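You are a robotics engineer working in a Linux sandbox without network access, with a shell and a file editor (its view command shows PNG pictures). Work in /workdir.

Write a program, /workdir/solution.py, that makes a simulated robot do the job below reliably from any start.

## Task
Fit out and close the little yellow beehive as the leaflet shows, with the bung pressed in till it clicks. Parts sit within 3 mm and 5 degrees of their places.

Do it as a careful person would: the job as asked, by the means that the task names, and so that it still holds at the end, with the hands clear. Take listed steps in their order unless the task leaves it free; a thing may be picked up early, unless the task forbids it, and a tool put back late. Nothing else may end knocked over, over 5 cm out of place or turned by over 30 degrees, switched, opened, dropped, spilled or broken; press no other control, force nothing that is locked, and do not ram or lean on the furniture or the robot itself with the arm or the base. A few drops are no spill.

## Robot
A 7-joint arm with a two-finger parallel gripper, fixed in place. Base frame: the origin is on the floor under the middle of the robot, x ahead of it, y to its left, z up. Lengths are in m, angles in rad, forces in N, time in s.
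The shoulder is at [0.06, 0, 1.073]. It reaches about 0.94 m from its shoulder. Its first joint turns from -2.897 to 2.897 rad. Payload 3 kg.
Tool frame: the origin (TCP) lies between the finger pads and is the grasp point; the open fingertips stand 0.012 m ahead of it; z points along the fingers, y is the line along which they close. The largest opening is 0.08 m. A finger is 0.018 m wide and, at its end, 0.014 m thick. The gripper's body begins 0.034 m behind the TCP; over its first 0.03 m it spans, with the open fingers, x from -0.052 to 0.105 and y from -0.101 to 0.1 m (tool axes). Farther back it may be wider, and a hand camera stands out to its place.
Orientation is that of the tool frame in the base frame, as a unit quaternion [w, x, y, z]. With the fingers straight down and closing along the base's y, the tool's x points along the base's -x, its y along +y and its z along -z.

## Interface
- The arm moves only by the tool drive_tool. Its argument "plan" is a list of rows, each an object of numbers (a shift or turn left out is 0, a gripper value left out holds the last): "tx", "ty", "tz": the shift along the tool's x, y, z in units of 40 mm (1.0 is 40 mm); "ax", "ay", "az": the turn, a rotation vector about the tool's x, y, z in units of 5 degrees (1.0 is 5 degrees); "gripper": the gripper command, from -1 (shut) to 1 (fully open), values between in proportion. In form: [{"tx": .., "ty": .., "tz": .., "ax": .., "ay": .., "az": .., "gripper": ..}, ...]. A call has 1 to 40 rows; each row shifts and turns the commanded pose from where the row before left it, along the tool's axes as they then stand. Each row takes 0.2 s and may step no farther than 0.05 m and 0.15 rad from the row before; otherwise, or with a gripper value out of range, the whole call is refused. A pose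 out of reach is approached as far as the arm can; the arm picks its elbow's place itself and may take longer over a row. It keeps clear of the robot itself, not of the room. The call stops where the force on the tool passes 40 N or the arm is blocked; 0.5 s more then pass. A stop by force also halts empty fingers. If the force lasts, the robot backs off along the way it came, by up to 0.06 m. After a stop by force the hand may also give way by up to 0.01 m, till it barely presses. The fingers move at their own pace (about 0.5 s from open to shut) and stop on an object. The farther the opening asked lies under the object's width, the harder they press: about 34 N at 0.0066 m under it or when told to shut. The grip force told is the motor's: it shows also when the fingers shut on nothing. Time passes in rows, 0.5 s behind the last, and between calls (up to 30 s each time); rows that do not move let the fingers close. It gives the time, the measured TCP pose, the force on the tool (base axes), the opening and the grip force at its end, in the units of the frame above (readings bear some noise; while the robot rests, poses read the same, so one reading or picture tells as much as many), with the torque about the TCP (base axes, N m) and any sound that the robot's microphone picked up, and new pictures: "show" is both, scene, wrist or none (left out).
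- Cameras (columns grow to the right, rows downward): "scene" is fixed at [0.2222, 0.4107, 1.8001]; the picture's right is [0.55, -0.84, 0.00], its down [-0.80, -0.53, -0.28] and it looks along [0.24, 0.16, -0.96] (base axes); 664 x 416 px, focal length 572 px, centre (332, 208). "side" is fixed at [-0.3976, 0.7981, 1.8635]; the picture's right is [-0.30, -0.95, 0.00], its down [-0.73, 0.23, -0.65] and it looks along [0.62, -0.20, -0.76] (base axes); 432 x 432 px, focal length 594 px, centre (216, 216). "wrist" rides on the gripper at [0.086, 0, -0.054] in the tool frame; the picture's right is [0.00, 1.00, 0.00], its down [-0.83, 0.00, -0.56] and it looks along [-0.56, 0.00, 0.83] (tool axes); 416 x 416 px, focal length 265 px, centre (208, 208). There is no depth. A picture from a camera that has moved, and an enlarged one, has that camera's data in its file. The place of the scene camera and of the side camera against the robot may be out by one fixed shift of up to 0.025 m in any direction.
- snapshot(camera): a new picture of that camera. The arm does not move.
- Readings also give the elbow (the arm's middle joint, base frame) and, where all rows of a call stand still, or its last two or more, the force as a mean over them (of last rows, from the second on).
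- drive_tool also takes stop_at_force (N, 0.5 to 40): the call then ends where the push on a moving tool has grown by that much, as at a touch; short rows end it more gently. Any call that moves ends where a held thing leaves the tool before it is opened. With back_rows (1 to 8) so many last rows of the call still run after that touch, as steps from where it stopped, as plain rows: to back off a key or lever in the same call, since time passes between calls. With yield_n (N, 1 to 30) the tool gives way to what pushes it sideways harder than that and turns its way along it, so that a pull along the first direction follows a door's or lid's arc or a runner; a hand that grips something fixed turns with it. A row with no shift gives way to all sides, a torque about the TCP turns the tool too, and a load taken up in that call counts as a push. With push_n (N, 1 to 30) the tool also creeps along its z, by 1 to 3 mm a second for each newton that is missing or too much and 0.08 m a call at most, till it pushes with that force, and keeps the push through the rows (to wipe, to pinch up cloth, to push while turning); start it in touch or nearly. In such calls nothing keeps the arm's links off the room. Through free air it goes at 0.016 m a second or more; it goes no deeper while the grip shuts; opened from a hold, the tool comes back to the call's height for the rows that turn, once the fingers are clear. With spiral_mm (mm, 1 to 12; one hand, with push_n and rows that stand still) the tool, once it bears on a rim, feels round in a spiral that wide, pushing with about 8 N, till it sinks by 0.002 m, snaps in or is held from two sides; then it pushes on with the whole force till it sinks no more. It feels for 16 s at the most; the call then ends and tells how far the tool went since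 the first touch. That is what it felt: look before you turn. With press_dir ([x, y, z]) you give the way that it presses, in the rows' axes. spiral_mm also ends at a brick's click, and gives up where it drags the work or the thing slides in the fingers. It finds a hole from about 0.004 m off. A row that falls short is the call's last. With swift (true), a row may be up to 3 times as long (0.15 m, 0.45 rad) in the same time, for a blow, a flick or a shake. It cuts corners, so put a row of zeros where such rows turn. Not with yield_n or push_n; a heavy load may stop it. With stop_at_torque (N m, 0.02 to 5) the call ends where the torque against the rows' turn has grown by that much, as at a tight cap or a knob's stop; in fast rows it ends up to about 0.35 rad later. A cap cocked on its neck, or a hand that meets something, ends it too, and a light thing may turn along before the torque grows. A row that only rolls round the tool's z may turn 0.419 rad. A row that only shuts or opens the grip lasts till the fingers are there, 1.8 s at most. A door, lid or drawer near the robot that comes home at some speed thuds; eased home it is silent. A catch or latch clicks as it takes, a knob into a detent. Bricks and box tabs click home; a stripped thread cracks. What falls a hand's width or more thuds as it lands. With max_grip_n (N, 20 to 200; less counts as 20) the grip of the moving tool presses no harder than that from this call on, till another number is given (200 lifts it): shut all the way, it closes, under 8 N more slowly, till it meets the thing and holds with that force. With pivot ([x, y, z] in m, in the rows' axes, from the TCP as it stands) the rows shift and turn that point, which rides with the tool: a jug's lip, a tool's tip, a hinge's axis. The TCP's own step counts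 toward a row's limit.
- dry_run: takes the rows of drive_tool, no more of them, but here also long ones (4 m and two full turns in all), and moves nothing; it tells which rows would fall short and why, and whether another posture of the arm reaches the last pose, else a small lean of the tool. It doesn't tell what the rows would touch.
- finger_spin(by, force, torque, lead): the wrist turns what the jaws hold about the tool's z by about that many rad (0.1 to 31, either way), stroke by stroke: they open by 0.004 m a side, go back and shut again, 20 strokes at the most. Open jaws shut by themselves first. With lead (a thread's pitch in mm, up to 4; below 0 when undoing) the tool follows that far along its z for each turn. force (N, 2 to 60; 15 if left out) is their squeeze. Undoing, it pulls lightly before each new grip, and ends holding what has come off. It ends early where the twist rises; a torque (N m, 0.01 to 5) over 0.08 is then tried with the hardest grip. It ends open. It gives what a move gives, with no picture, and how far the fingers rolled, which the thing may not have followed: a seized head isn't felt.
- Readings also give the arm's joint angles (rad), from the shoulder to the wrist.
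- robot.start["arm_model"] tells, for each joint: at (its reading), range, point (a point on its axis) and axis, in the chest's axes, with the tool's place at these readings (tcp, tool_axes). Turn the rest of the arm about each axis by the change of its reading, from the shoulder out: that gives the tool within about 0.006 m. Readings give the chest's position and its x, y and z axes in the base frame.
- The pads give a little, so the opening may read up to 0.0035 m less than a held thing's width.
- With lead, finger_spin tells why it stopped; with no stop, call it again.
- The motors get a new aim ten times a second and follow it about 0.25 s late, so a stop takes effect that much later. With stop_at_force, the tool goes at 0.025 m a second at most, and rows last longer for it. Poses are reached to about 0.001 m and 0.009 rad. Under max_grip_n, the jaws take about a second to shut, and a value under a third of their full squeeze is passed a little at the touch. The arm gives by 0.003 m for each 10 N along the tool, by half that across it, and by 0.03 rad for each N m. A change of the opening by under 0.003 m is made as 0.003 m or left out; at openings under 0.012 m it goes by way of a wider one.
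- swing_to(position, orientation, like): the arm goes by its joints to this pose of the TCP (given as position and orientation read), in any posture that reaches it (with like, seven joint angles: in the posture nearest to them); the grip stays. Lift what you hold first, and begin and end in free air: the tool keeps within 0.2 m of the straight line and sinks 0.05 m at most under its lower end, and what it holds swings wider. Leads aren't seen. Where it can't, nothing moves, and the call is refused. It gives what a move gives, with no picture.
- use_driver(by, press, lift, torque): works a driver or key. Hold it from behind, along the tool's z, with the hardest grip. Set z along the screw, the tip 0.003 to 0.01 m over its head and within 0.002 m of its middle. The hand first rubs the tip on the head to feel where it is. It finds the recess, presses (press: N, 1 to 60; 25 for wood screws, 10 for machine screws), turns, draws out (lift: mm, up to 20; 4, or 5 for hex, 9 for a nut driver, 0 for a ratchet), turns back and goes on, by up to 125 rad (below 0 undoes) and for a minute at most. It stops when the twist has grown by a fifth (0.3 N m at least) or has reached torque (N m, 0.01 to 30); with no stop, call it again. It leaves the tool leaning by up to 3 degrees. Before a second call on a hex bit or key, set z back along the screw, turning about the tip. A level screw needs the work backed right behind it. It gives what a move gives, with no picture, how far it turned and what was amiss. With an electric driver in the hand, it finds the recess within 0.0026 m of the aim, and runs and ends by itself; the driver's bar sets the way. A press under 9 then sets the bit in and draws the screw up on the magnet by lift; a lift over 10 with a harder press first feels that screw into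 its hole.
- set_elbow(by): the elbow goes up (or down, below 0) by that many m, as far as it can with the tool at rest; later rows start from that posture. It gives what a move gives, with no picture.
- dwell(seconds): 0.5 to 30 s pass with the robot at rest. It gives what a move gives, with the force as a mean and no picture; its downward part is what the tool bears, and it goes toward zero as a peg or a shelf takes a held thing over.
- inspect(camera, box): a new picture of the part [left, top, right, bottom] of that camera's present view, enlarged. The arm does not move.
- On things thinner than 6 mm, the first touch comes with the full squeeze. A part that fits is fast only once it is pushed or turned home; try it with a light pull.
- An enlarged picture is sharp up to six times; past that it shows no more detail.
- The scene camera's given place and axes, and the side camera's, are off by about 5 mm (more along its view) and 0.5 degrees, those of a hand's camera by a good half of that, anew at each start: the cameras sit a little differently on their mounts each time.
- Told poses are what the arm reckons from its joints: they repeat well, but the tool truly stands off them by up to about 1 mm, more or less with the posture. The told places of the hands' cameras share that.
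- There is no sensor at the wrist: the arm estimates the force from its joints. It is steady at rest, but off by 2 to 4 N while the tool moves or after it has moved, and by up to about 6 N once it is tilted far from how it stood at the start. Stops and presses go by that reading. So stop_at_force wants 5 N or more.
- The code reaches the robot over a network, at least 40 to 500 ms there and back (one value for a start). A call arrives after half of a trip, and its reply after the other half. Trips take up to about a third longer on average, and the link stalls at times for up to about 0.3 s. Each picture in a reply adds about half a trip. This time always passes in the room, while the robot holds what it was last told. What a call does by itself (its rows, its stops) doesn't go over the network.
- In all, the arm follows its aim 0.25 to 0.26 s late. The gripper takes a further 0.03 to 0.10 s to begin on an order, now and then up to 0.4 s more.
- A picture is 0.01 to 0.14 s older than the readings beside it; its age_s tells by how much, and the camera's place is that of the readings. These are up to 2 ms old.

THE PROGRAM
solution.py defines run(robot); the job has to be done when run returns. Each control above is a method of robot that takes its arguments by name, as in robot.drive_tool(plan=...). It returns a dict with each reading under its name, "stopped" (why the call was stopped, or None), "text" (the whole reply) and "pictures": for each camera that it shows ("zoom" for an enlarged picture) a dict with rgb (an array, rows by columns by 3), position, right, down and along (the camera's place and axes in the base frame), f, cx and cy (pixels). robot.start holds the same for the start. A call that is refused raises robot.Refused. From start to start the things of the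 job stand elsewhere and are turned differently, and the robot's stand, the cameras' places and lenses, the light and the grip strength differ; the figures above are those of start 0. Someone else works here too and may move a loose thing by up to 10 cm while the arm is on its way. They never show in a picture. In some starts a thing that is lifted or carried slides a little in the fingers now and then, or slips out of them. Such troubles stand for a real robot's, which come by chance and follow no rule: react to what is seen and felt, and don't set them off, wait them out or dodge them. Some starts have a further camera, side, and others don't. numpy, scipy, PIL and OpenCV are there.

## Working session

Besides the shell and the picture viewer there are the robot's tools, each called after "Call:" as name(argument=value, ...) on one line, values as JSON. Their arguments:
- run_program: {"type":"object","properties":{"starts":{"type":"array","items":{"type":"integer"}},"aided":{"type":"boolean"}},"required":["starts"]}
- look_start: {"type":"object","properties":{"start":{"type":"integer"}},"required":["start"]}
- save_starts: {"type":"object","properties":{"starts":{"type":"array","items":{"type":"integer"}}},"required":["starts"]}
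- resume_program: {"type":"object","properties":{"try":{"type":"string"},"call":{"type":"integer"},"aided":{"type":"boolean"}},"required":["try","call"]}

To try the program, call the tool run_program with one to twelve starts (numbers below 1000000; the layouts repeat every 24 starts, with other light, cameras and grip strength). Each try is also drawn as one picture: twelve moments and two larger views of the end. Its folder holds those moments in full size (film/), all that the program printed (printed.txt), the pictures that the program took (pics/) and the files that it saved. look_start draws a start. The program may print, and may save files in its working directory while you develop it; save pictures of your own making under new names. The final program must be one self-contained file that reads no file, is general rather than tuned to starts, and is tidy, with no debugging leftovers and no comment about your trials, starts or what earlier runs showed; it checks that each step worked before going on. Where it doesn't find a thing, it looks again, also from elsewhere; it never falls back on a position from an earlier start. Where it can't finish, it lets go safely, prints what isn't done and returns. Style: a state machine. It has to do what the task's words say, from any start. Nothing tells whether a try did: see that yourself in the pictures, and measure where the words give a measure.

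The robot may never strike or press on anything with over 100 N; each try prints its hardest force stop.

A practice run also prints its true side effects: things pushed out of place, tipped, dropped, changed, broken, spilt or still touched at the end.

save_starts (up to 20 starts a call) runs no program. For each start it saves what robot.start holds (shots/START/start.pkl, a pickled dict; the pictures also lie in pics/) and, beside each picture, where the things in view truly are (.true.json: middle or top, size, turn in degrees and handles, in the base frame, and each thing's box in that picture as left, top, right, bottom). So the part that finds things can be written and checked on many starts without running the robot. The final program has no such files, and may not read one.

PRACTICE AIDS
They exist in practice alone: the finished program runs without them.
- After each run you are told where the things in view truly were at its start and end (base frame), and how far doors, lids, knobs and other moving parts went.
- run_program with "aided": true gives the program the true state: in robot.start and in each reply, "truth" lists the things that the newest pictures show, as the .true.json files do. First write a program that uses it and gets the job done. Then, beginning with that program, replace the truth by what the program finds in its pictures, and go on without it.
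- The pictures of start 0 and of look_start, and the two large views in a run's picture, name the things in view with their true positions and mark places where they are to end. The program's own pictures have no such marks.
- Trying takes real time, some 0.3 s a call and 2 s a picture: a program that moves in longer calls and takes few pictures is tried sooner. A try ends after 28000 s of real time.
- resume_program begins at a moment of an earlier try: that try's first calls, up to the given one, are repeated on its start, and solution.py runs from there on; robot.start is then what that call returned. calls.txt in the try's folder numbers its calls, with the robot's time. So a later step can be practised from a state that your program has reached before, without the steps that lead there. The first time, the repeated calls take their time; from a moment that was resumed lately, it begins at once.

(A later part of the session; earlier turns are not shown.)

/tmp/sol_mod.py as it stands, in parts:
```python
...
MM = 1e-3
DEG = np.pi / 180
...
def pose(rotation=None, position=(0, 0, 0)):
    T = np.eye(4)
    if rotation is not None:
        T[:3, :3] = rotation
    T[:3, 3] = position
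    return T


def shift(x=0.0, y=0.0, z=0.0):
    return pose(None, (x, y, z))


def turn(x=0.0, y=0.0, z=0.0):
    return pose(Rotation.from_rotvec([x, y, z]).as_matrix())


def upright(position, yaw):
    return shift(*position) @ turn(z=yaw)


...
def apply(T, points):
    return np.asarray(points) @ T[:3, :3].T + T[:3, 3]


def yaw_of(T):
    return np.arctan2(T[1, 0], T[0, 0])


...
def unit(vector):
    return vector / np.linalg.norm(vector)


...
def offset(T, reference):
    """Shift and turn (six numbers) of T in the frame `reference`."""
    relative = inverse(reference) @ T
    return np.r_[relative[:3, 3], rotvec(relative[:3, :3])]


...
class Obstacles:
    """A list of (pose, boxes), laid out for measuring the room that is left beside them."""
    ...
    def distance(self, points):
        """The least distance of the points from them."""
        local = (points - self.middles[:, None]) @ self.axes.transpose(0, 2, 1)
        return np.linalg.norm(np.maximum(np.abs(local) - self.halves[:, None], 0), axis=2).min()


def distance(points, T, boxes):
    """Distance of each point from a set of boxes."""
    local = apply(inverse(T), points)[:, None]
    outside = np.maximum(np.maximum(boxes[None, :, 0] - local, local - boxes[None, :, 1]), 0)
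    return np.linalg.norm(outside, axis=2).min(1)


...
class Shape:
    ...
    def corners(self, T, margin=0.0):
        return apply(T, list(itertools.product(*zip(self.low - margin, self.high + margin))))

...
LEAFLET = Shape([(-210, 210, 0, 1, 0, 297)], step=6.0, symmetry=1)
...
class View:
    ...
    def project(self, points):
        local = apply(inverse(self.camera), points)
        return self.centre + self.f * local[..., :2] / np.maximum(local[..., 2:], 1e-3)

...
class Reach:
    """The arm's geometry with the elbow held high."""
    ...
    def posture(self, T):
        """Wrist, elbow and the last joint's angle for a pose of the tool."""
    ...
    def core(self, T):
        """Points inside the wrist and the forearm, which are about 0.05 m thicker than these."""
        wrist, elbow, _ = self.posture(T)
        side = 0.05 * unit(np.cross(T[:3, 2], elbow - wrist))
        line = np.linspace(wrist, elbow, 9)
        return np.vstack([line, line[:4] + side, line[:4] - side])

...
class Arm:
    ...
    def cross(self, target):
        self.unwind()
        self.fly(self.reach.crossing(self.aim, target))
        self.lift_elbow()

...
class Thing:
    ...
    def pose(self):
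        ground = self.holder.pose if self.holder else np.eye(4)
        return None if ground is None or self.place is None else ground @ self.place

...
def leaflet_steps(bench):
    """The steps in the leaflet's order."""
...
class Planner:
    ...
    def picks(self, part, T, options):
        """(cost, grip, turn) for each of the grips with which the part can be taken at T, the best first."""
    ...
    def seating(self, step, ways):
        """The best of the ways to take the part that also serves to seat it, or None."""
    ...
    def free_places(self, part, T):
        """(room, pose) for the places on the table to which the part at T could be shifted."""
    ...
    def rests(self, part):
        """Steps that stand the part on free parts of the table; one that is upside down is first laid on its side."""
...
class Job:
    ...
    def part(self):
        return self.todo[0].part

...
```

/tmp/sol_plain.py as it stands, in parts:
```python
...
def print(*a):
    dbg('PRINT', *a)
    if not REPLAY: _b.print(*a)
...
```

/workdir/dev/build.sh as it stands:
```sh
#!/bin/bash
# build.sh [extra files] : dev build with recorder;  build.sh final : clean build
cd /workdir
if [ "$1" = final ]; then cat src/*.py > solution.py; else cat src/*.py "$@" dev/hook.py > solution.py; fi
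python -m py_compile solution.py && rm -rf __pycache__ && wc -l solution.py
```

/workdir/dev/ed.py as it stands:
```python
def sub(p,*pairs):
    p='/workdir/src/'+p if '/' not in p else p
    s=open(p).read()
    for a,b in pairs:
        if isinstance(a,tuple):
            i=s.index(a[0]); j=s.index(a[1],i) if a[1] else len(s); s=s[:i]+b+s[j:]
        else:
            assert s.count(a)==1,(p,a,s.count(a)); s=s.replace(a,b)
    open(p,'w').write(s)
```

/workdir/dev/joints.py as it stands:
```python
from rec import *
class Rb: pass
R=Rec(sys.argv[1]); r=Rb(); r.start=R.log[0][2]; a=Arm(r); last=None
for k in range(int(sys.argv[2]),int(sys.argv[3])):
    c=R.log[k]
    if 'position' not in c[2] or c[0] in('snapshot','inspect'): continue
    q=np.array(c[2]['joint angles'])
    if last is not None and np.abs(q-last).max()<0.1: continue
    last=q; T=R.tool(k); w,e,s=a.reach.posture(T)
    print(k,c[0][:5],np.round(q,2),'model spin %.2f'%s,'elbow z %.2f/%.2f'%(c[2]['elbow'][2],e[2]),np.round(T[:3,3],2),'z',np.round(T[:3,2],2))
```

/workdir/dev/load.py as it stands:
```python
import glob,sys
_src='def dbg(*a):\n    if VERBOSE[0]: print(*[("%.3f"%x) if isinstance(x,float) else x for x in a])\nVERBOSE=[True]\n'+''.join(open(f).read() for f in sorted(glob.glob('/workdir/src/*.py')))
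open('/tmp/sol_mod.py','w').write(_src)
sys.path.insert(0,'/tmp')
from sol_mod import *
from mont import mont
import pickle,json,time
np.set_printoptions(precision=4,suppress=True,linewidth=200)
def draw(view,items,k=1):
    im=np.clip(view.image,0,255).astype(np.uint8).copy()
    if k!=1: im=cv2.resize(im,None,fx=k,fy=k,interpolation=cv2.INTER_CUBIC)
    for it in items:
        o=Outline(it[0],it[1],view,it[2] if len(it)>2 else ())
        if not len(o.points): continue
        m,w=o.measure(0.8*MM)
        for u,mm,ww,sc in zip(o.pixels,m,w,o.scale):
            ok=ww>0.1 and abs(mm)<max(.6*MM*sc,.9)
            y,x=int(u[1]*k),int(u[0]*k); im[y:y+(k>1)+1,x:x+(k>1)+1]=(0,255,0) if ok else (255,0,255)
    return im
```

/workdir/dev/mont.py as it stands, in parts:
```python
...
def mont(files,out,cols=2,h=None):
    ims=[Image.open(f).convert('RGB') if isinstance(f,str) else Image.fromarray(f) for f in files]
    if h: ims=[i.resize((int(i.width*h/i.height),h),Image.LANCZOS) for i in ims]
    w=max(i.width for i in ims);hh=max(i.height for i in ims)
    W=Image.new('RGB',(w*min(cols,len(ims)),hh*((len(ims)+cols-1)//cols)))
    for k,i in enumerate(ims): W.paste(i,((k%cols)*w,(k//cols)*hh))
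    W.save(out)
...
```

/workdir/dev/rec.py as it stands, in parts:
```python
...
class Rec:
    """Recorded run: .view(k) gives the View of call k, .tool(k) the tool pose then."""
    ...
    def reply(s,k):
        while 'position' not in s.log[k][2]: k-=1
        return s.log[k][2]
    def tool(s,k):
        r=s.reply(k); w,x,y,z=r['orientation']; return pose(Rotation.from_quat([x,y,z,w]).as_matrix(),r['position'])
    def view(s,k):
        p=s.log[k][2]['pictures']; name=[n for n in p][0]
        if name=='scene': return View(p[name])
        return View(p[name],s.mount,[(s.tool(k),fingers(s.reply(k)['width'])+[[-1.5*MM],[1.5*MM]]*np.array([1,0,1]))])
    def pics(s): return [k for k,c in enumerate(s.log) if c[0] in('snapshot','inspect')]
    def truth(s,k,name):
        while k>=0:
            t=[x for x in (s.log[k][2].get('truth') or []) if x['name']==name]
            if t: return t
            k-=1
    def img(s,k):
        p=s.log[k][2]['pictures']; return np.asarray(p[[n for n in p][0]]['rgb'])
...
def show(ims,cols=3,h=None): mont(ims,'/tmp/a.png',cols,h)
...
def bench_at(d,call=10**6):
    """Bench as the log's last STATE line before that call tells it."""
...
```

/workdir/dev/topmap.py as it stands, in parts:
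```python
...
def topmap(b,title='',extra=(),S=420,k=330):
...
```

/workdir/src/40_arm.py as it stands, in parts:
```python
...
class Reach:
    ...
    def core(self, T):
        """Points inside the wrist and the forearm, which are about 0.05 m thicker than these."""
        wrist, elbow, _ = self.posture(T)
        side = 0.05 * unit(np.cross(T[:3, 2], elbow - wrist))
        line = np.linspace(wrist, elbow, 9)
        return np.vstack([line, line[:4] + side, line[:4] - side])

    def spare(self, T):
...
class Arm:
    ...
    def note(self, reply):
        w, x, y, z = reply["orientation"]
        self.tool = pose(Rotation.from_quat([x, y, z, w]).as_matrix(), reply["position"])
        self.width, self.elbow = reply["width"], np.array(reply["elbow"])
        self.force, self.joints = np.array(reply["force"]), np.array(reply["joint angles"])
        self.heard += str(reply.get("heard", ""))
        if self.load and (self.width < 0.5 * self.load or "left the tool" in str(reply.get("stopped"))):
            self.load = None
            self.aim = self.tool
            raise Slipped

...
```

Call:
run_program(starts=[36,37,38,39], aided=true)

```text
start 36: the program ran to its end; ended at 361 s after 148 calls; force stops 0; side effects: none; picture: runs/032_start36/film.png
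truly, at the start (base frame, m): comb frame middle [0.67, 0.48, 0.797], turned -50.0 degrees; comb frame middle [0.701, 0.445, 0.797], turned -50.0 degrees; comb frame middle [0.731, 0.409, 0.797], turned -50.0 degrees; comb frame middle [0.762, 0.373, 0.797], turned -50.0 degrees; queen excluder middle [0.544, 0.384, 0.789], turned -58.0 degrees; bee feeder middle [0.629, 0.239, 0.784], turned 93.0 degrees; entrance block middle [0.41, 0.421, 0.751], turned 106.0 degrees; crown board middle [0.363, 0.764, 0.75], turned -45.0 degrees; hive roof middle [0.204, 0.708, 0.768], turned -46.0 degrees; feed hole bung middle [0.764, 0.282, 0.749], turned 17.0 degrees; excluder holder middle [0.546, 0.382, 0.751], turned -58.0 degrees; mating hive body middle [0.479, 0.549, 0.79], turned -45.0 degrees
truly, at the end (base frame, m): comb frame middle [0.58, 0.467, 0.781], turned -46.0 degrees; comb frame middle [0.701, 0.445, 0.797], turned -50.0 degrees; comb frame middle [0.731, 0.409, 0.797], turned -50.0 degrees; comb frame middle [0.762, 0.373, 0.797], turned -50.0 degrees; queen excluder middle [0.524, 0.53, 0.794], turned -45.0 degrees; bee feeder middle [0.543, 0.511, 0.794], turned 135.0 degrees; entrance block middle [0.41, 0.421, 0.751], turned 106.0 degrees; crown board middle [0.363, 0.764, 0.75], turned -45.0 degrees; hive roof middle [0.204, 0.708, 0.768], turned -46.0 degrees; feed hole bung middle [0.764, 0.282, 0.749], turned 17.0 degrees; frame holder middle [0.716, 0.427, 0.79], turned -50.0 degrees; excluder holder middle [0.546, 0.382, 0.751], turned -58.0 degrees; mating hive body middle [0.479, 0.549, 0.79], turned -45.0 degrees; beehive leaflet middle [0.66, 0.731, 0.873], turned -45.0 degrees
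Not done: comb frame 1, comb frame 2, comb frame 3, comb frame 4, entrance block, crown board, bung, roof

start 37: the program ran to its end; ended at 1005 s after 495 calls; force stops 0; side effects: none; picture: runs/032_start37/film.png
truly, at the start (base frame, m): comb frame middle [0.56, 0.504, 0.797], turned -50.0 degrees; comb frame middle [0.59, 0.468, 0.797], turned -50.0 degrees; comb frame middle [0.62, 0.432, 0.797], turned -50.0 degrees; comb frame middle [0.65, 0.396, 0.797], turned -50.0 degrees; queen excluder middle [0.453, 0.395, 0.789], turned -51.0 degrees; bee feeder middle [0.53, 0.31, 0.784], turned -54.0 degrees; entrance block middle [0.596, 0.247, 0.751], turned 61.0 degrees; crown board middle [0.232, 0.827, 0.75], turned -45.0 degrees; hive roof middle [0.082, 0.744, 0.768], turned 138.0 degrees; feed hole bung middle [0.706, 0.349, 0.749], turned -173.0 degrees; excluder holder middle [0.454, 0.393, 0.751], turned -51.0 degrees; mating hive body middle [0.373, 0.585, 0.79], turned -45.0 degrees; frame holder middle [0.605, 0.45, 0.79], turned -50.0 degrees
truly, at the end (base frame, m): comb frame middle [0.328, 0.654, 0.797], turned -45.0 degrees; comb frame middle [0.352, 0.63, 0.797], turned -45.0 degrees; comb frame middle [0.376, 0.606, 0.797], turned -45.0 degrees; comb frame middle [0.401, 0.583, 0.797], turned -45.0 degrees; queen excluder middle [0.418, 0.566, 0.794], turned -45.0 degrees; bee feeder middle [0.436, 0.546, 0.794], turned -45.0 degrees; entrance block middle [0.312, 0.568, 0.761], turned -45.0 degrees; crown board middle [0.386, 0.596, 0.85], turned -45.0 degrees; hive roof middle [0.385, 0.597, 0.858], turned 135.0 degrees; feed hole bung middle [0.386, 0.596, 0.849], turned -173.0 degrees; mating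 hive body middle [0.372, 0.585, 0.79], turned -45.0 degrees; beehive leaflet middle [0.554, 0.766, 0.873], turned -45.0 degrees; frame holder middle [0.605, 0.45, 0.79], turned -50.0 degrees; excluder holder middle [0.453, 0.394, 0.751], turned -51.0 degrees

start 38: the program ran to its end; ended at 609 s after 345 calls; force stops 0; side effects: none; picture: runs/032_start38/film.png
truly, at the start (base frame, m): comb frame middle [0.277, 0.566, 0.797], turned 136.0 degrees; comb frame middle [0.243, 0.599, 0.797], turned 136.0 degrees; comb frame middle [0.209, 0.631, 0.797], turned 136.0 degrees; comb frame middle [0.175, 0.664, 0.797], turned 136.0 degrees; queen excluder middle [0.363, 0.688, 0.789], turned 123.0 degrees; bee feeder middle [0.295, 0.783, 0.784], turned 6.0 degrees; entrance block middle [0.082, 0.547, 0.751], turned 168.0 degrees; crown board middle [0.552, 0.17, 0.75], turned -134.0 degrees; hive roof middle [0.705, 0.339, 0.768], turned 142.0 degrees; feed hole bung middle [0.18, 0.766, 0.749], turned -132.0 degrees
truly, at the end (base frame, m): comb frame middle [0.485, 0.441, 0.797], turned 135.0 degrees; comb frame middle [0.461, 0.465, 0.797], turned 135.0 degrees; comb frame middle [0.436, 0.49, 0.797], turned 135.0 degrees; comb frame middle [0.412, 0.514, 0.797], turned 135.0 degrees; queen excluder middle [0.396, 0.532, 0.794], turned 135.0 degrees; bee feeder middle [0.376, 0.551, 0.794], turned -45.0 degrees; entrance block middle [0.279, 0.885, 0.751], turned -145.0 degrees; crown board middle [0.552, 0.17, 0.75], turned -134.0 degrees; hive roof middle [0.705, 0.339, 0.768], turned 142.0 degrees; feed hole bung middle [0.18, 0.766, 0.749], turned -132.0 degrees; frame holder middle [0.226, 0.615, 0.79], turned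 136.0 degrees; excluder holder middle [0.361, 0.692, 0.751], turned 123.0 degrees
Not done: entrance block, crown board, bung, roof

start 39: the program ran to its end; ended at 632 s after 341 calls; force stops 0; side effects: none; picture: runs/032_start39/film.png
truly, at the start (base frame, m): comb frame middle [0.625, 0.445, 0.797], turned -44.0 degrees; comb frame middle [0.658, 0.412, 0.797], turned -44.0 degrees; comb frame middle [0.692, 0.38, 0.797], turned -44.0 degrees; comb frame middle [0.726, 0.347, 0.797], turned -44.0 degrees; queen excluder middle [0.506, 0.35, 0.789], turned -34.0 degrees; bee feeder middle [0.606, 0.265, 0.784], turned -26.0 degrees; entrance block middle [0.39, 0.392, 0.751], turned 141.0 degrees; crown board middle [0.299, 0.763, 0.75], turned -45.0 degrees; hive roof middle [0.173, 0.665, 0.768], turned -50.0 degrees; feed hole bung middle [0.789, 0.302, 0.749], turned -175.0 degrees; mating hive body middle [0.443, 0.514, 0.79], turned -45.0 degrees
truly, at the end (base frame, m): comb frame middle [0.625, 0.445, 0.797], turned -44.0 degrees; comb frame middle [0.658, 0.412, 0.797], turned -44.0 degrees; comb frame middle [0.692, 0.38, 0.797], turned -44.0 degrees; comb frame middle [0.726, 0.347, 0.797], turned -44.0 degrees; queen excluder middle [0.487, 0.493, 0.794], turned -45.0 degrees; bee feeder middle [0.509, 0.473, 0.855], turned -45.0 degrees; entrance block middle [0.39, 0.392, 0.751], turned 141.0 degrees; crown board middle [0.299, 0.763, 0.75], turned -45.0 degrees; hive roof middle [0.173, 0.665, 0.768], turned -50.0 degrees; feed hole bung middle [0.789, 0.302, 0.749], turned -175.0 degrees; mating hive body middle [0.443, 0.513, 0.79], turned -45.0 degrees; excluder holder middle [0.507, 0.349, 0.751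], turned -34.0 degrees; frame holder middle [0.675, 0.396, 0.79], turned -44.0 degrees; beehive leaflet middle [0.611, 0.71, 0.873], turned -45.0 degrees
Not done: feeder, comb frame 1, comb frame 2, comb frame 3, comb frame 4, entrance block, crown board, bung, roof
```

```bash
cd /workdir/dev; python ev.py 032; echo; W=150 ./lg 032_start36 'GLANCE comb frame 1' | grep -v "STOP touch\|cand" | head -30
```

```text
032_start36 149 BAD 0.8 1.0 108.7/18 142.4/18 176.2/18 210.1/18 111.1/29 259.8 403.0 335.2 thud@132 SLIPPED@132 FOUND!@146 PRINT@146
032_start37 496 OK  1.1 0.4 1.1 0.3 0.3 0.3 0.7 2.1 2.1 0.9 HELD1@49 HELD1@471 INSERT FAILED@471
032_start38 346 BAD 1.2 1.3 0.7 0.8 0.8 0.7 420.0/80 364.8/89 378.6 331.9/7 REVIEW feeder 0@26 HELD1@44 REVIEW excluder holder@198 INSERT FAILED@222 HELD1@273 SEARCH@340 PRINT@344
032_start39 342 BAD 1.3 61.0/43 167.0 198.9 231.4 264.3 104.0/6 301.4 413.7 327.9/5 INSERT FAILED@99 HELD1@115 INSERT FAILED@115 HELD1@129 INSERT FAILED@129 HELD1@145 INSERT FAILED@145 HELD1@161 INSERT FAILED@161 SLIPPED@175 FOUND!@189 HELD1@210 HELD1@222 INSERT FAILED@222 HELD1@226 HELD1@237 INSERT FAILED@237 HELD1@241 HELD1@253 INSERT FAILED@253 HELD1@257 HELD1@269 INSERT FAILED@269 HELD1@273 HELD1@285 INSERT

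[105] == GLANCE comb frame 1
[111] == CHOOSE comb frame 1
[111] plan 1.721 [0 -0.8 91.1] tilt 8 entry [ 0 0. 0 0 0 0.] drop 0.014
[114] find entrance block False 0.560
[114] find bung False 0.560
[116] follow frame holder 0.899 [ 0.2 -0.4 0.3 0.1 0 0.1] seen 0.659
[116] follow comb frame 1 1.000 [0 0 0. 0 -0.1 0 ] seen 0.640
[118] follow frame holder 0.768 [-0.2 -0.2 0.4 0 0 0 ] seen 0.441
[118] follow comb frame 1 0.984 [ 0 0. 0 0 0. 0.] seen 0.640
[128] at grasp [ 0.17 0.6 0.18 -0.13 0.06 0.01] [-1.5 -2.5 -0.3]
[129] shut 14.900 [ 0.16 0.46 0.18 -0.13 0.06 0.01] [-1.6 -2.5 -0.1]
[132] STOP stopped in row 15: the held thing left the tool; the commanded pose is now the measured one [0.575, 0.4855, 0.945] [-2.1, 0.6, 0.9]
[132] SOUND heard thud
[132] SLIPPED [113. 5. 113.]
[132] == SLIPPED comb frame 1
[133] == RECOVER comb frame 1
[140] HUNT comb frame 1 [[[0.69806, 0.71604, -0.00354, 0.57592], [-0.71604, 0.69806, 0.00135, 0.48596], [0.00343, 0.00159, 0.99999, 0.85387]], [[0.705
[142] follow crown board 0.956 [-1.9 0.3 -0.3 0 0 0. ] seen 0.508
[146] FOUND! 0.712 0.496 [143.5 -4.8 1. -0.2 -17.9 -0.5] middle [0.5817 0.4664 0.7813] lean 17.994
[146] == CHOOSE comb frame 1
[146] == GIVE_UP comb frame 1
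[146] PRINT Not done: comb frame 1, comb frame 2, comb frame 3, comb frame 4, entrance block, crown board, bung, roof
[146] == FINISH comb frame 1
[148] cpu 58.346
```

```bash
cd /workdir/dev; W=150 ./lg 032_start38 'GLANCE entrance' | grep -v "cand" | head -40; echo ------; W=130 ./lg 032_start39 'GLANCE feeder' | grep -v "cand" | head -60
```

```text
[288] == GLANCE entrance block
[294] == CHOOSE entrance block
[294] plan 10.264 [-10.8 0 21.8] tilt 28 entry [ 0 -12. 0 0 0 -0.] drop 0.000 STAGING [ 301. -100. 0 0 0 90.] lean 0.000
[296] find bung False 0.560
[298] follow entrance block 1.000 [ 0.9 1.3 0 0. 0 0.1] seen 1.000
[300] follow entrance block 1.000 [-0.4 -0.3 0.1 0 0 0 ] seen 1.000
[310] at grasp [ 0.09 -0.3 0.17 -0.34 0.05 0.62] [-0.3 0.6 2.2]
[311] shut 23.500 [ 0.01 -0.28 0.13 -0.34 0.05 0.62] [0. 0.7 2. ]
[319] held 0.748 [ 1.2 -0.1 -0.4 0.2 0.1 -0.1]
[324] mouth True [ 0.2 -0.3 9.6 -0.1 -0.1 -0.5]
[325] STOP stopped in row 10: the arm was blocked (forearm on something outside); the commanded pose is now the measured one [0.2798, 0.7782, 0.7648] 
[325] down False [ 5.7 2.3 5. 0.5 -0.9 -0.7] [-0.9 0.7 1.8]
[328] == CHOOSE entrance block
[328] plan 4.511 [-1.2 0 20.6] tilt 12 entry [0. 0 0. 0 0. 0.] drop 0.000 STAGING [-200. 50. 0 0 0 135.] lean 0.000
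[333] follow entrance block 1.000 [-5.8 -0.8 0.1 0 0 -4.9] seen 1.000
[333] == CHOOSE entrance block
[333] plan 11.784 [ 0 -10.4 27.6] tilt 24 entry [ 0 11. 0 0. 0 0.] drop 0.000
[338] follow entrance block 1.000 [ 0.2 -0.2 0.1 0 0 -0.6] seen 1.000
[340] follow entrance block 0.180 [ 0.4 10.9 0 0 0 5.2] seen 1.000
[340] == SEARCH entrance block
[344] find entrance block True 0.924
[344] == CHOOSE entrance block
[344] == GIVE_UP entrance block
[344] PRINT Not done: entrance block, crown board, bung, roof
[344] == FINISH entrance block
[345] cpu 66.098
------
[61] == GLANCE feeder
[67] == CHOOSE feeder
[67] plan 0.253 [-0.8 0 82.1] tilt 8 entry [0. 0 0. 0 0. 0.] drop 0.000
[69] find bung False 0.560
[71] follow feeder 0.930 [0.1 0.3 0.2 0 0. 0.8] seen 0.950
[73] follow feeder 0.955 [ 0.3 0.2 0 0 0 0 ] seen 0.820
[83] at grasp [ 0.69 -0.02 -0.26 -0.04 0.01 -0.23] [-0.5 0.1 -0.3]
[84] shut 12.100 [ 0.68 -0.02 -0.16 -0.04 0.01 -0.23] [-0.4 0.1 -0.6]
[91] held 0.416 [ 0 0. 0.2 -0.2 0 0 ]
[91] follow hive body 1.000 [0 -0.2 -0.1 0 0 0. ] seen 0.184
[97] STOP touch [0.5072, 0.4759, 0.8471] [-1.0, 2.6, 0.9]
[97] mouth False [-0.2 0.3 15.3 -0.1 -0.1 0.2]
[97] down False [-0.2 0.3 15.3 -0.1 -0.1 0.2] [-1. 2.6 0.9]
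[99] held 0.235 [ 0.2 0 -0.8 0 0 0. ]
[99] INSERT FAILED 15.309
[103] held 0.428 [ 0 0.1 0.2 -0.2 0 0 ]
[103] follow hive body 1.000 [-0.1 -0.1 0.1 0 0 0 ] seen 0.180
[113] STOP touch [0.5073, 0.4759, 0.8471] [-0.2, 0.9, -0.7]
[113] mouth False [-0.2 0.4 15.2 -0.1 0 0.2]
[113] down False [-0.2 0.4 15.2 -0.1 0 0.2] [-0.2 0.9 -0.7]
[115] HELD1 0.388 [-0.5 0 4.2 -0.1 0 0 ]
[115] INSERT FAILED 15.183
[119] held 0.437 [0 0 0.1 -0.1 -0.1 0 ]
[119] follow hive body 1.000 [-0.1 0.2 0 0 0 0 ] seen 0.177
[127] STOP touch [0.5087, 0.4747, 0.847] [-1.5, 1.8, -1.4]
[127] mouth False [ 1.7 0.4 15.1 -0.1 0 0.2]
[127] down False [ 1.7 0.4 15.1 -0.1 0 0.2] [-1.5 1.8 -1.4]
[129] HELD1 0.272 [-0.7 0.1 4.9 -0.1 0 0 ]
[129] INSERT FAILED 15.090
[133] held 0.457 [ 0 0 0.1 0 -0.1 0 ]
[133] follow hive body 1.000 [ 0 0.1 0.1 0 0 0. ] seen 0.177
[143] STOP touch [0.5064, 0.4766, 0.8471] [0.6, 1.4, 0.4]
[143] mouth False [-1.3 0 15.1 -0.1 0 0.1]
[143] down False [-1.3 0 15.1 -0.1 0 0.1] [0.6 1.4 0.4]
[145] HELD1 0.402 [-0.7 0 5. -0.2 0 0 ]
[145] INSERT FAILED 15.103
[149] held 0.437 [ 0.1 0 0.2 0 0 0. ]
[149] follow hive body 1.000 [ 0 -0.3 0 0 0 0. ] seen 0.180
[159] STOP touch [0.5083, 0.4762, 0.8469] [-0.2, 0.4, -1.2]
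[159] mouth False [ 0.5 1.3 15. -0.1 -0.1 0.1]
[159] down False [ 0.5 1.3 15. -0.1 -0.1 0.1] [-0.2 0.4 -1.2]
[161] HELD1 0.313 [-0.4 0.1 3.2 -0.1 0 0. ]
[161] INSERT FAILED 14.989
[165] held 0.415 [ 0 0. 0.1 -0.1 0 0 ]
[165] follow hive body 1.000 [ 0 0.1 0 0 0 0 ] seen 0.179
[175] STOP stopped in row 23: the held thing left the tool; the commanded pose is now the measured one [0.507, 0.4743, 0.8612] [-0
[175] SLIPPED [74. -1. 39.]
[175] == SLIPPED feeder
[176] == RECOVER feeder
[183] HUNT feeder [[[0.70819, 0.70602, 6e-05, 0.50759], [-0.70602, 0.70818, 0.00291, 0.47347], [0.00201, -0.0021, 1.0, 0.77907]], 
[185] follow hive body 0.968 [ 0 0.1 0.2 0 0 0 ] seen 0.770
[187] follow hive body 0.977 [-0.2 -0.1 -0.3 0 0 0 ] seen 0.910
[189] follow hive body 0.968 [-0.2 0 -0.2 0 0 0 ] seen 0.541
[189] FOUND! 0.727 0.428 [70.4 -1.9 9.7 0.1 0.3 -1.6] middle [0.5047 0.475 0.7937] lean 0.336
[189] == CHOOSE feeder
[189] plan 0.307 [-0.8 0 82.1] tilt 8 entry [0. 0 0. 0 0. 0.] drop 0.000
[193] follow feeder 0.878 [-0.1 0.2 0 0 0 0. ] seen 0.610
[195] follow feeder 0.869 [ 0.3 0.1 -0.1 0 0. -0.4] seen 0.485
[205] at grasp [-0.42 -0.24 -0.23 0.05 -0.06 -0.09] [-1. 1.2 -0.2]
[206] shut 11.700 [-0.42 -0.24 -0.23 0.05 -0.06 -0.09] [-1.5 1.6 -0.5]
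```

```bash
cd /workdir/dev; ./rng 032_start39 206 240 130;  ./rng 032_start39 285 345 130 | grep -v "held\|follow hive"; python - <<'E'
from rec import *
r=Rec('032_start39')
for k in (84,91,99,189,206,210,222,226):
    t=r.truth(k,'bee feeder'); print(k,t[0]['centre'],t[0]['tilt'],t[0]['yaw'],np.round(r.tool(k)[:3,3],4),r.reply(k)['width'])
show([r.img(k) for k in (90,91,99,209,210,222)],3,400)
E
```

```text
[206] shut 11.700 [-0.42 -0.24 -0.23 0.05 -0.06 -0.09] [-1.5 1.6 -0.5]
[210] HELD1 0.303 [-0.3 -0.1 2.2 0.1 0 0. ]
[210] follow hive body 0.923 [ 0.1 -0.6 -0.3 0 0 0.2] seen 0.341
[220] mouth False [-1.5 0.1 18.2 -0.1 -0.1 0 ]
[220] down False [-1.5 0.1 18.2 -0.1 -0.1 0 ] [-2.2 2.5 0.7]
[222] HELD1 0.324 [-1.2 0.1 9.3 -0.3 0 0. ]
[222] INSERT FAILED 18.239
[226] HELD1 0.485 [-1.6 0 10.1 0 -0.2 0 ]
[226] follow hive body 0.952 [-0.2 -0.1 0.2 0 0 0 ] seen 0.341
[235] mouth False [ 0.3 -0.6 17.4 -0.1 0.1 -0.1]
[235] down False [ 0.3 -0.6 17.4 -0.1 0.1 -0.1] [-0.7 0.4 0.7]
[237] HELD1 0.302 [-0.7 0 5.1 -0.3 0 0. ]
[237] INSERT FAILED 17.414

[285] HELD1 0.302 [-0.6 -0.1 5.3 -0.2 0 0. ]
[285] INSERT FAILED 17.370
[289] HELD1 0.452 [-0.3 0.1 9.6 -0.2 -2.4 0 ]
[299] mouth False [ 0.2 0.7 17.3 -0.1 0 -0.2]
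[299] down False [ 0.2 0.7 17.3 -0.1 0 -0.2] [-2.5 1.8 1.8]
[301] HELD1 0.207 [-0.8 0 6.1 -0.1 0 0 ]
[301] INSERT FAILED 17.274
[302] == PUT_BACK feeder
[308] HELD1 0.433 [-1.2 -0.1 10.1 0.1 0.3 0 ]
[318] mouth False [ 0.2 -6.2 95.3 -1.5 0.2 -0.1]
[318] down False [ 0.2 -6.2 95.3 -1.5 0.2 -0.1] [0.9 3.1 2.3]
[320] INSERT FAILED 95.268
[324] HELD1 0.180 [-0.2 -0.1 2.1 0 0 0 ]
[334] mouth False [ 0.2 -6.3 95.6 -2. 0.2 0 ]
[334] down False [ 0.2 -6.3 95.6 -2. 0.2 0 ] [0.9 1.9 0.5]
[336] HELD1 0.196 [ 0.4 0 -2.1 0.1 0.1 0 ]
[336] INSERT FAILED 95.643
[337] == GIVE_UP feeder
[339] PRINT Not done: feeder, comb frame 1, comb frame 2, comb frame 3, comb frame 4, entrance block, crown board, bung, roof
[339] == FINISH feeder
[341] cpu 89.251

84 [0.606, 0.265, 0.784] 0 -25.0 [0.6056 0.2651 0.8223] 0.0121
91 [0.506, 0.475, 0.882] 0 -45.0 [0.5056 0.4754 0.9346] 0.011
99 [0.508, 0.475, 0.794] 0 -45.0 [0.5072 0.4759 0.8471] 0.011
189 [0.505, 0.475, 0.794] 0 -47.0 [0.5134 0.4621 0.9711] 0.0799
206 [0.505, 0.475, 0.794] 0 -47.0 [0.5058 0.4738 0.8319] 0.0117
210 [0.51, 0.473, 0.879] 1 -45.0 [0.5092 0.4735 0.9354] 0.011
222 [0.509, 0.473, 0.794] 1 -45.0 [0.5092 0.4726 0.8501] 0.011
226 [0.509, 0.474, 0.88] 1 -45.0 [0.509  0.4737 0.9354] 0.011
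```

View /tmp/a.png

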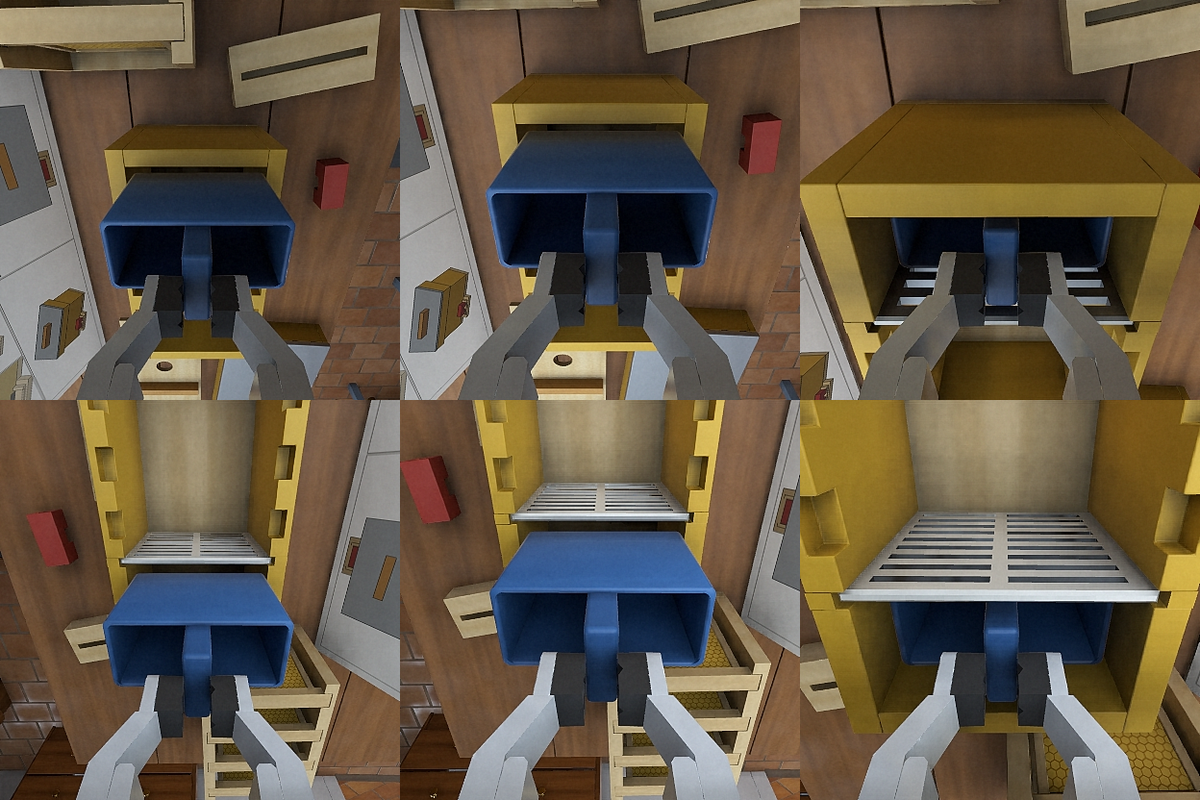

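```bash
cd /workdir/dev; python - <<'E'
from rec import *
r=Rec('032_start39')
for k in list(range(83,92))+list(range(205,211)):
    c=r.log[k]; rep=c[2]
    if 'width' in rep:
        t=[x for x in rep.get('truth') or [] if x['name']=='bee feeder']
        print(k,c[0],len(c[1].get('plan',[])),round(rep['clock'],1),rep['width'],rep['gripper_force'],np.round(rep['position'],4),t and round(rep['position'][2]-t[0]['centre'][2],4))
import glob
for d in sorted(glob.glob('/workdir/runs/0[23]*_start*')):
    try: r=Rec(d)
    except: continue
    f=[c[2]['gripper_force'] for c in r.log if c[2].get('gripper_force',0)>5]
    if len(f)>20: print(d[-12:],np.median(f),end='; ')
E
```

```text
83 drive_tool 1 189.8 0.0243 0.1 [0.6056 0.2651 0.8224] 0.0384
84 drive_tool 2 191.2 0.0121 31.3 [0.6056 0.2651 0.8223] 0.0383
85 drive_tool 4 192.9 0.011 31.0 [0.6054 0.2647 0.842 ] 0.053
86 drive_tool 1 194.2 0.011 31.6 [0.6054 0.2652 0.8479] 0.0529
87 drive_tool 32 201.4 0.011 31.0 [0.5056 0.4754 0.9388] 0.0528
88 drive_tool 1 202.4 0.011 31.1 [0.5056 0.4754 0.9349] 0.0529
89 drive_tool 1 203.4 0.011 31.3 [0.5056 0.4754 0.9346] 0.0526
205 drive_tool 1 433.2 0.0238 0.0 [0.5058 0.4738 0.8319] 0.0379
206 drive_tool 2 434.6 0.0117 31.1 [0.5058 0.4738 0.8319] 0.0379
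207 drive_tool 5 436.7 0.011 31.3 [0.5058 0.4747 0.8516] 0.0556
208 drive_tool 22 441.9 0.011 30.7 [0.5092 0.4735 0.9354] 0.0564
s/020_start1 33.0; /020_start28 35.0; /020_start32 28.0; /020_start34 32.0; s/024_start5 34.0; /024_start54 35.0; /025_start29 29.0; /025_start78 31.0; /026_start26 27.9; /026_start35 27.85; /032_start36 32.0; /032_start37 37.0; /032_start38 42.0; /032_start39 31.0; 
```

```bash
cd /workdir/dev; python joints.py 032_start38 323 340; cat topmap.py | head -30; python - <<'E'
from rec import *
r=Rec('032_start38')
for k in (325,338,339): print(k,r.log[k][2].get('stopped'), r.log[k][2].get('elbow'))
show([np.asarray(r.log[0][2]['pictures']['scene']['rgb']),r.img(338),r.img(340)],3,400)
E
```

```text
323 drive [ 1.24  1.09  0.08  1.26 -0.73  0.45 -2.04] model spin -2.27 elbow z 1.15/1.15 [0.28 0.77 0.77] z [ 0.34  0.33 -0.88]
328 drive [ 1.2   0.89  0.15  1.36 -0.7   0.55 -2.1 ] model spin -2.32 elbow z 1.21/1.21 [0.28 0.78 0.87] z [ 0.34  0.34 -0.88]
330 drive [ 1.1   0.96  0.34  1.1  -0.46  0.95 -2.41] model spin -2.57 elbow z 1.19/1.20 [0.28 0.78 0.91] z [ 0.15  0.16 -0.97]
334 drive [ 1.25  0.95 -0.03  1.09  0.33  0.9   0.67] model spin 0.75 elbow z 1.19/1.19 [0.3  0.78 0.91] z [-0.15  0.29 -0.95]
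335 drive [ 1.3   0.99 -0.16  1.03  0.6   0.97  1.79] model spin 1.94 elbow z 1.18/1.18 [0.3  0.78 0.91] z [-0.25  0.33 -0.91]
339 drive [ 1.27  1.21 -0.11  0.93  0.62  0.85  1.74] model spin 1.89 elbow z 1.11/1.11 [0.3  0.78 0.79] z [-0.25  0.33 -0.91]
from t_plan import *
def topmap(b,title='',extra=(),S=420,k=330):
    im=np.full((S,S,3),255,np.uint8); H=inverse(b.hive.pose)
    def px(p): q=apply(H,p); return np.int32(np.c_[S/2+q[:,0]*k,S*.42-q[:,1]*k])
    for t in b.things:
        if t.pose is None: continue
        for box in t.shape.hull:
            c=apply(t.pose,list(itertools.product(*box.T))); cv2.polylines(im,[cv2.convexHull(px(c))],True,(200,0,0) if t is b.block else (0,0,0),1)
    sh=b.arm.reach.shoulder; cv2.circle(im,px(sh[None])[0].tolist(),6,(0,0,255),-1); cv2.line(im,px(sh[None])[0].tolist(),px(b.block.pose[None,:3,3])[0].tolist(),(150,150,255),1)
    for pts,col in extra: cv2.polylines(im,[px(pts)],True,col,1)
    cv2.putText(im,title,(5,15),0,.5,(0,0,0)); return im
if __name__=='__main__':
    ims=[]
    for n in sorted(RUNS,key=lambda n:n%24):
        b=mk(n); ims.append(topmap(b,'%d block %.0f'%(n%24,1000*np.linalg.norm((b.block.pose[:3,3]-b.arm.reach.shoulder)[:2]))))
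    mont(ims,'/tmp/a.png',4)
325 stopped in row 10: the arm was blocked (forearm on something outside); the commanded pose is now the measured one [0.157, 0.3058, 1.136]
338 None None
339 None [0.164, 0.3079, 1.1071]
```

View /tmp/a.png

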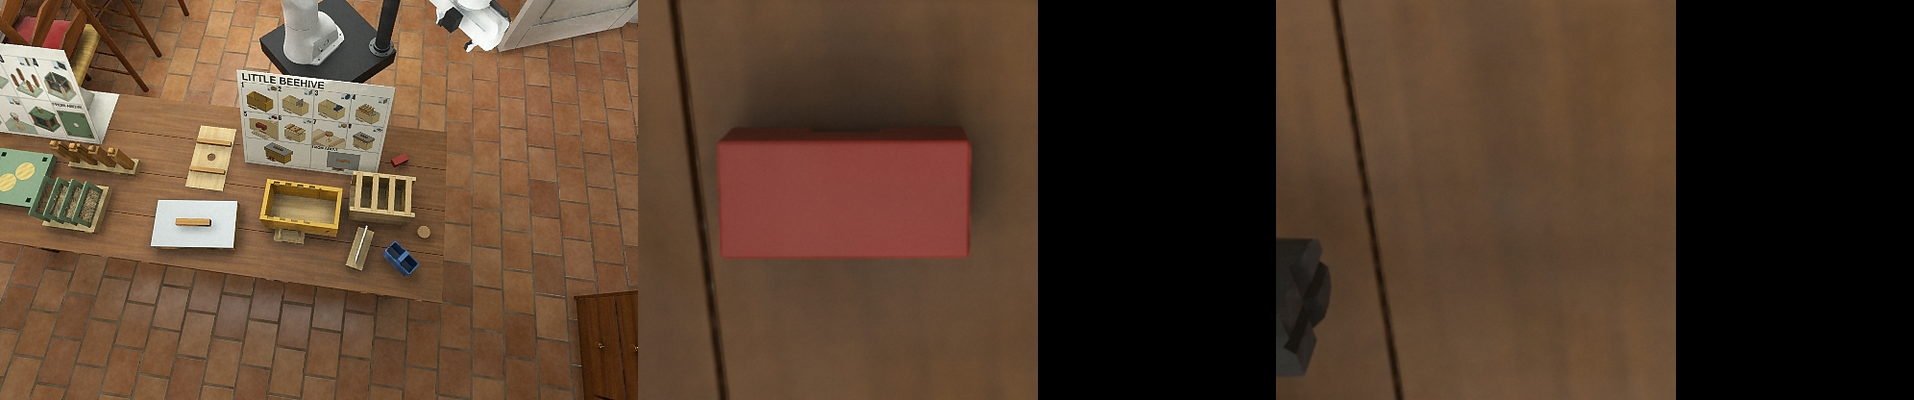

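```bash
cd /workdir/dev; python - <<'E'
from topmap import *
from rec import *
r=Rec('032_start38'); b=bench_at('032_start38',300)
t=r.truth(340,'beehive leaflet'); print(t and {k:t[0][k] for k in ('centre','size','yaw','tilt') if k in t[0]}); print(np.round(apply(b.leaflet.pose,LEAFLET.middle),3), yaw_of(b.leaflet.pose)/DEG)
tool=r.tool(325); core=b.arm.reach.core(tool); print(np.round(core[:9],3))
for th in b.things:
    if th.pose is not None: print(th.name, round(Obstacles([(th.pose,th.shape.hull)]).distance(core),3),end='; ')
print({t['name'] for c in r.log for t in c[2].get('truth') or []})
e=b.extent
hull=np.vstack([th.shape.corners(th.pose) for th in [b.hive,*b.loose]]); hull=hull[ConvexHull(hull[:,:2]).vertices]
mont([topmap(b,'38',[(core[:9],(0,160,0)),(hull,(0,200,200)),(b.block.shape.corners(upright((0.279,0.885,0.74),-145*DEG)),(255,0,255))],S=600,k=480)],'/tmp/a.png',1)
E
ls ../runs/032_start38/film
```

```text
{'centre': [0.259, 0.33, 0.873], 'size': [0.42, 0.193, 0.265], 'yaw': 135.0, 'tilt': 0}
[0.274 0.351 0.871] 135.16326275402488
[[0.221 0.625 0.919]
 [0.211 0.586 0.946]
 [0.201 0.546 0.974]
 [0.191 0.507 1.001]
 [0.181 0.468 1.029]
 [0.17  0.428 1.056]
 [0.16  0.389 1.084]
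 [0.15  0.349 1.111]
 [0.14  0.31  1.139]]
hive body 0.136; leaflet 0.066; queen excluder 0.185; comb frame 1 0.283; comb frame 2 0.254; comb frame 3 0.225; comb frame 4 0.198; frame holder 0.064; roof 0.429; crown board 0.483; excluder holder 0.184; feeder 0.151; entrance block 0.169; bung 0.19; {'excluder holder', 'hive roof', 'crown board', 'comb frame', 'queen excluder', 'mating hive body', 'feed hole bung', 'entrance block', 'beehive leaflet', 'frame holder', 'grooved post', 'bee feeder'}
00_0s.png
01_20s.png
02_56s.png
03_86s.png
04_113s.png
05_146s.png
06_207s.png
07_266s.png
08_332s.png
09_411s.png
10_537s.png
11_609s.png
```

View /tmp/a.png

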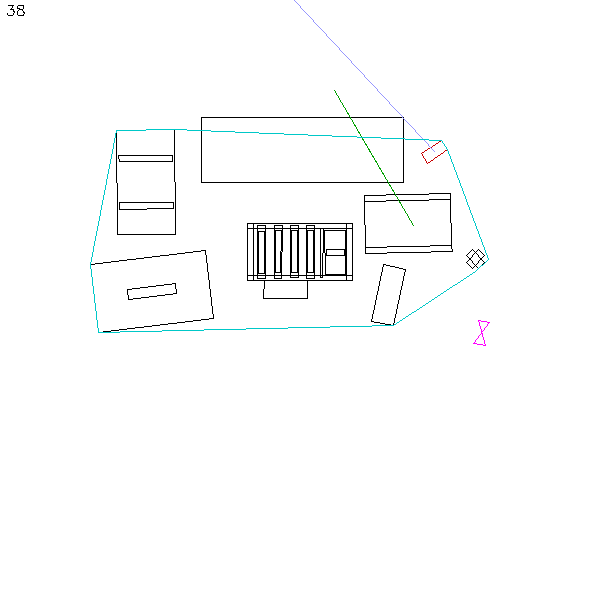

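```bash
cd /workdir/dev; python - <<'E'
from rec import *
r=Rec('032_start38'); b=bench_at('032_start38',300); R=b.arm.reach
tool=r.tool(325); w,e,_=R.posture(tool); side=unit(np.cross(tool[:3,2],e-w)); print(side)
ob=Obstacles([(b.rack.pose,b.rack.shape.hull)])
for s in (-.08,-.05,0,.05,.08): print(s,round(ob.distance((w+s*side)[None]),3))
def chain(R,q):
    T=R.chest; out=[]
    for (p,a,z),ang in zip(R.links,q):
        out.append((apply(T,p),T[:3,:3]@a)); T=T@shift(*p)@turn(*a*(ang-z))@shift(*-p)
    return out
c=chain(R,r.reply(325)['joint angles']); print([ (np.round(p,3),np.round(a,2)) for p,a in c[3:6]], w)
# draw on the scene pictures
ims=[]
for run in ('032_start37','032_start36','032_start39'):
    r=Rec(run); R=Reach(r.log[0][2])
    for k in [k for k in r.pics() if 'scene' in r.log[k][2]['pictures']][-1:]:
        v=r.view(k); im=r.img(k).copy(); c=chain(R,r.reply(k)['joint angles']); tool=r.tool(k); w=c[5][0]; e=c[3][0]; side=unit(np.cross(tool[:3,2],e-w))
        for p,col in ((w,(0,255,0)),(w+.13*side,(255,0,0)),(w-.13*side,(0,0,255)),(e,(255,255,0))): cv2.circle(im,v.project(p).astype(int).tolist(),4,col,-1)
        ims.append(im)
show(ims,3,400)
E
```

```text
[-0.9294 -0.0174 -0.3687]
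-0.08 0.109
-0.05 0.099
0 0.091
0.05 0.064
0.08 0.05
[(array([0.157, 0.306, 1.136]), array([-0.96,  0.29,  0.07])), (array([0.239, 0.628, 0.927]), array([ 0.16,  0.7 , -0.7 ])), (array([0.239, 0.628, 0.927]), array([-0.87, -0.23, -0.43]))] [0.2213 0.6251 0.9188]
```

View /tmp/a.png

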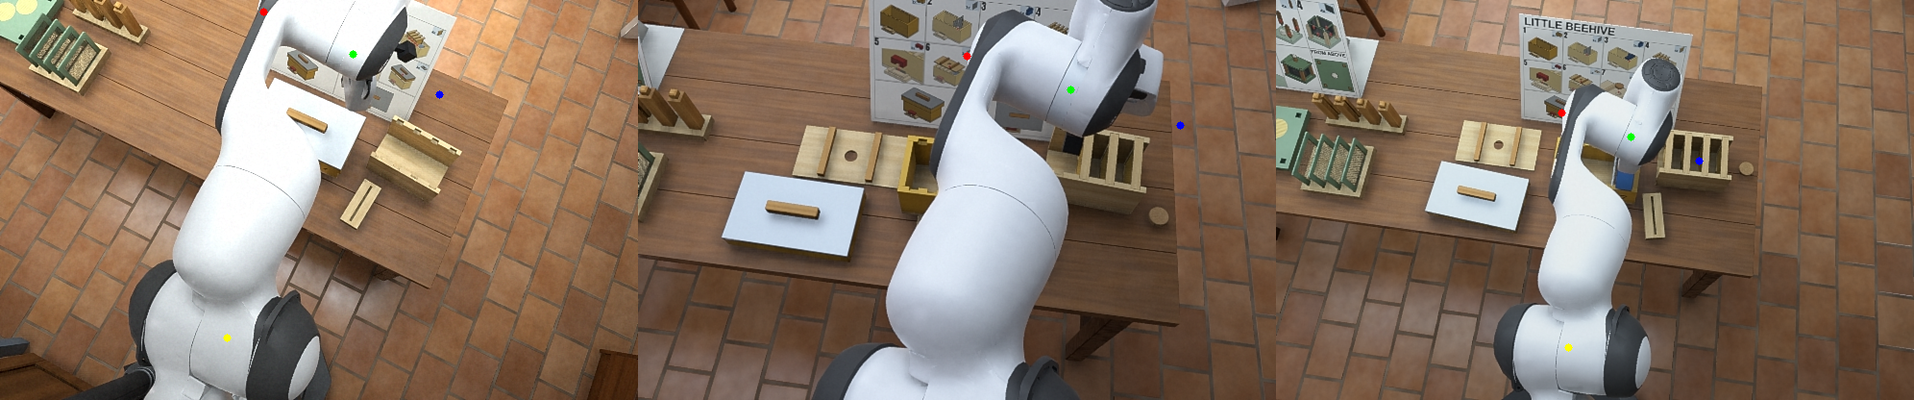

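```bash
cd /workdir/dev; python - <<'E'
from ed import sub
sub('40_arm.py',
("""        side = 0.05 * unit(np.cross(T[:3, 2], elbow - wrist))
        line = np.linspace(wrist, elbow, 9)
        return np.vstack([line, line[:4] + side, line[:4] - side])
""","""        bulge = 0.085 * unit(np.cross(T[:3, 2], elbow - wrist))
        line = np.linspace(wrist, elbow, 13)
        return np.vstack([line, line[:5] + bulge])
"""))
E
./build.sh; python - <<'E'
from t_pose import *
b=bench_at('032_start38',300); steps=leaflet_steps(b); p=Planner(b,steps); step=steps[6]; part=step.part
ways=p.picks(part,part.pose,p.handles[part]); print(len(ways))
for c,g,s in ways[:4]: print(round(c,1),np.round(g.tool[:3,3]/MM),g.width,np.round((part.pose@s@g.tool)[:3,2],2))
out={}
for rest in p.rests(part):
    m=p.seating(rest,ways[:60]); a=m and p.seating(step,p.picks(part,rest.goal,step.grips))
    key=tuple(np.round(offset(rest.goal,b.hive.pose)[:2]/MM).tolist()); out.setdefault(key,[]).append('%4.1f/%4.1f'%(m.cost if m else 99,a.cost if a else 99))
for k,v in out.items(): print(k,*v)
print(len(list(p.free_places(part,b.table.pose))))
E
```

```text
2182 solution.py
168
3.1 [-20.   0.  22.] 0.024 [ 0.58 -0.12 -0.81]
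3.1 [ 5.  0. 18.] 0.023 [ 0.66 -0.13 -0.74]
3.1 [-5.  0. 18.] 0.023 [ 0.66 -0.13 -0.74]
3.2 [-19.   0.  22.] 0.024 [ 0.52 -0.11 -0.85]
(301.0, -100.0) 99.0/99.0 99.0/99.0 99.0/99.0 99.0/99.0
(0.0, 100.0) 99.0/99.0 99.0/99.0 99.0/99.0 99.0/99.0
(-175.0, 50.0)  6.6/99.0 99.0/99.0 99.0/99.0  6.5/99.0
(-75.0, 100.0) 99.0/99.0 99.0/99.0 99.0/99.0 99.0/99.0
(-200.0, 50.0)  6.5/99.0 99.0/99.0 99.0/99.0  6.5/ 3.4
(101.0, -100.0) 99.0/99.0 99.0/99.0 99.0/99.0 99.0/99.0
(-125.0, 100.0) 99.0/99.0 99.0/99.0 99.0/99.0 99.0/99.0
(-150.0, 100.0) 99.0/99.0 99.0/99.0 99.0/99.0 99.0/99.0
(0.0, 200.0) 99.0/99.0 99.0/99.0 99.0/99.0 99.0/99.0
(-124.0, -125.0) 99.0/99.0 99.0/99.0 99.0/99.0 99.0/99.0
(275.0, -75.0) 99.0/99.0 99.0/99.0 99.0/99.0 99.0/99.0
(-100.0, 200.0) 99.0/99.0 99.0/99.0 99.0/99.0 99.0/99.0
(-24.0, -125.0) 99.0/99.0
(125.0, 200.0) 99.0/99.0 99.0/99.0 99.0/99.0 99.0/99.0
(275.0, 175.0) 99.0/99.0 99.0/99.0  4.5/99.0 99.0/99.0
(150.0, 200.0) 99.0/99.0 99.0/99.0 99.0/99.0 99.0/99.0
(-175.0, 200.0) 99.0/99.0 99.0/99.0 99.0/99.0 99.0/99.0
66
```

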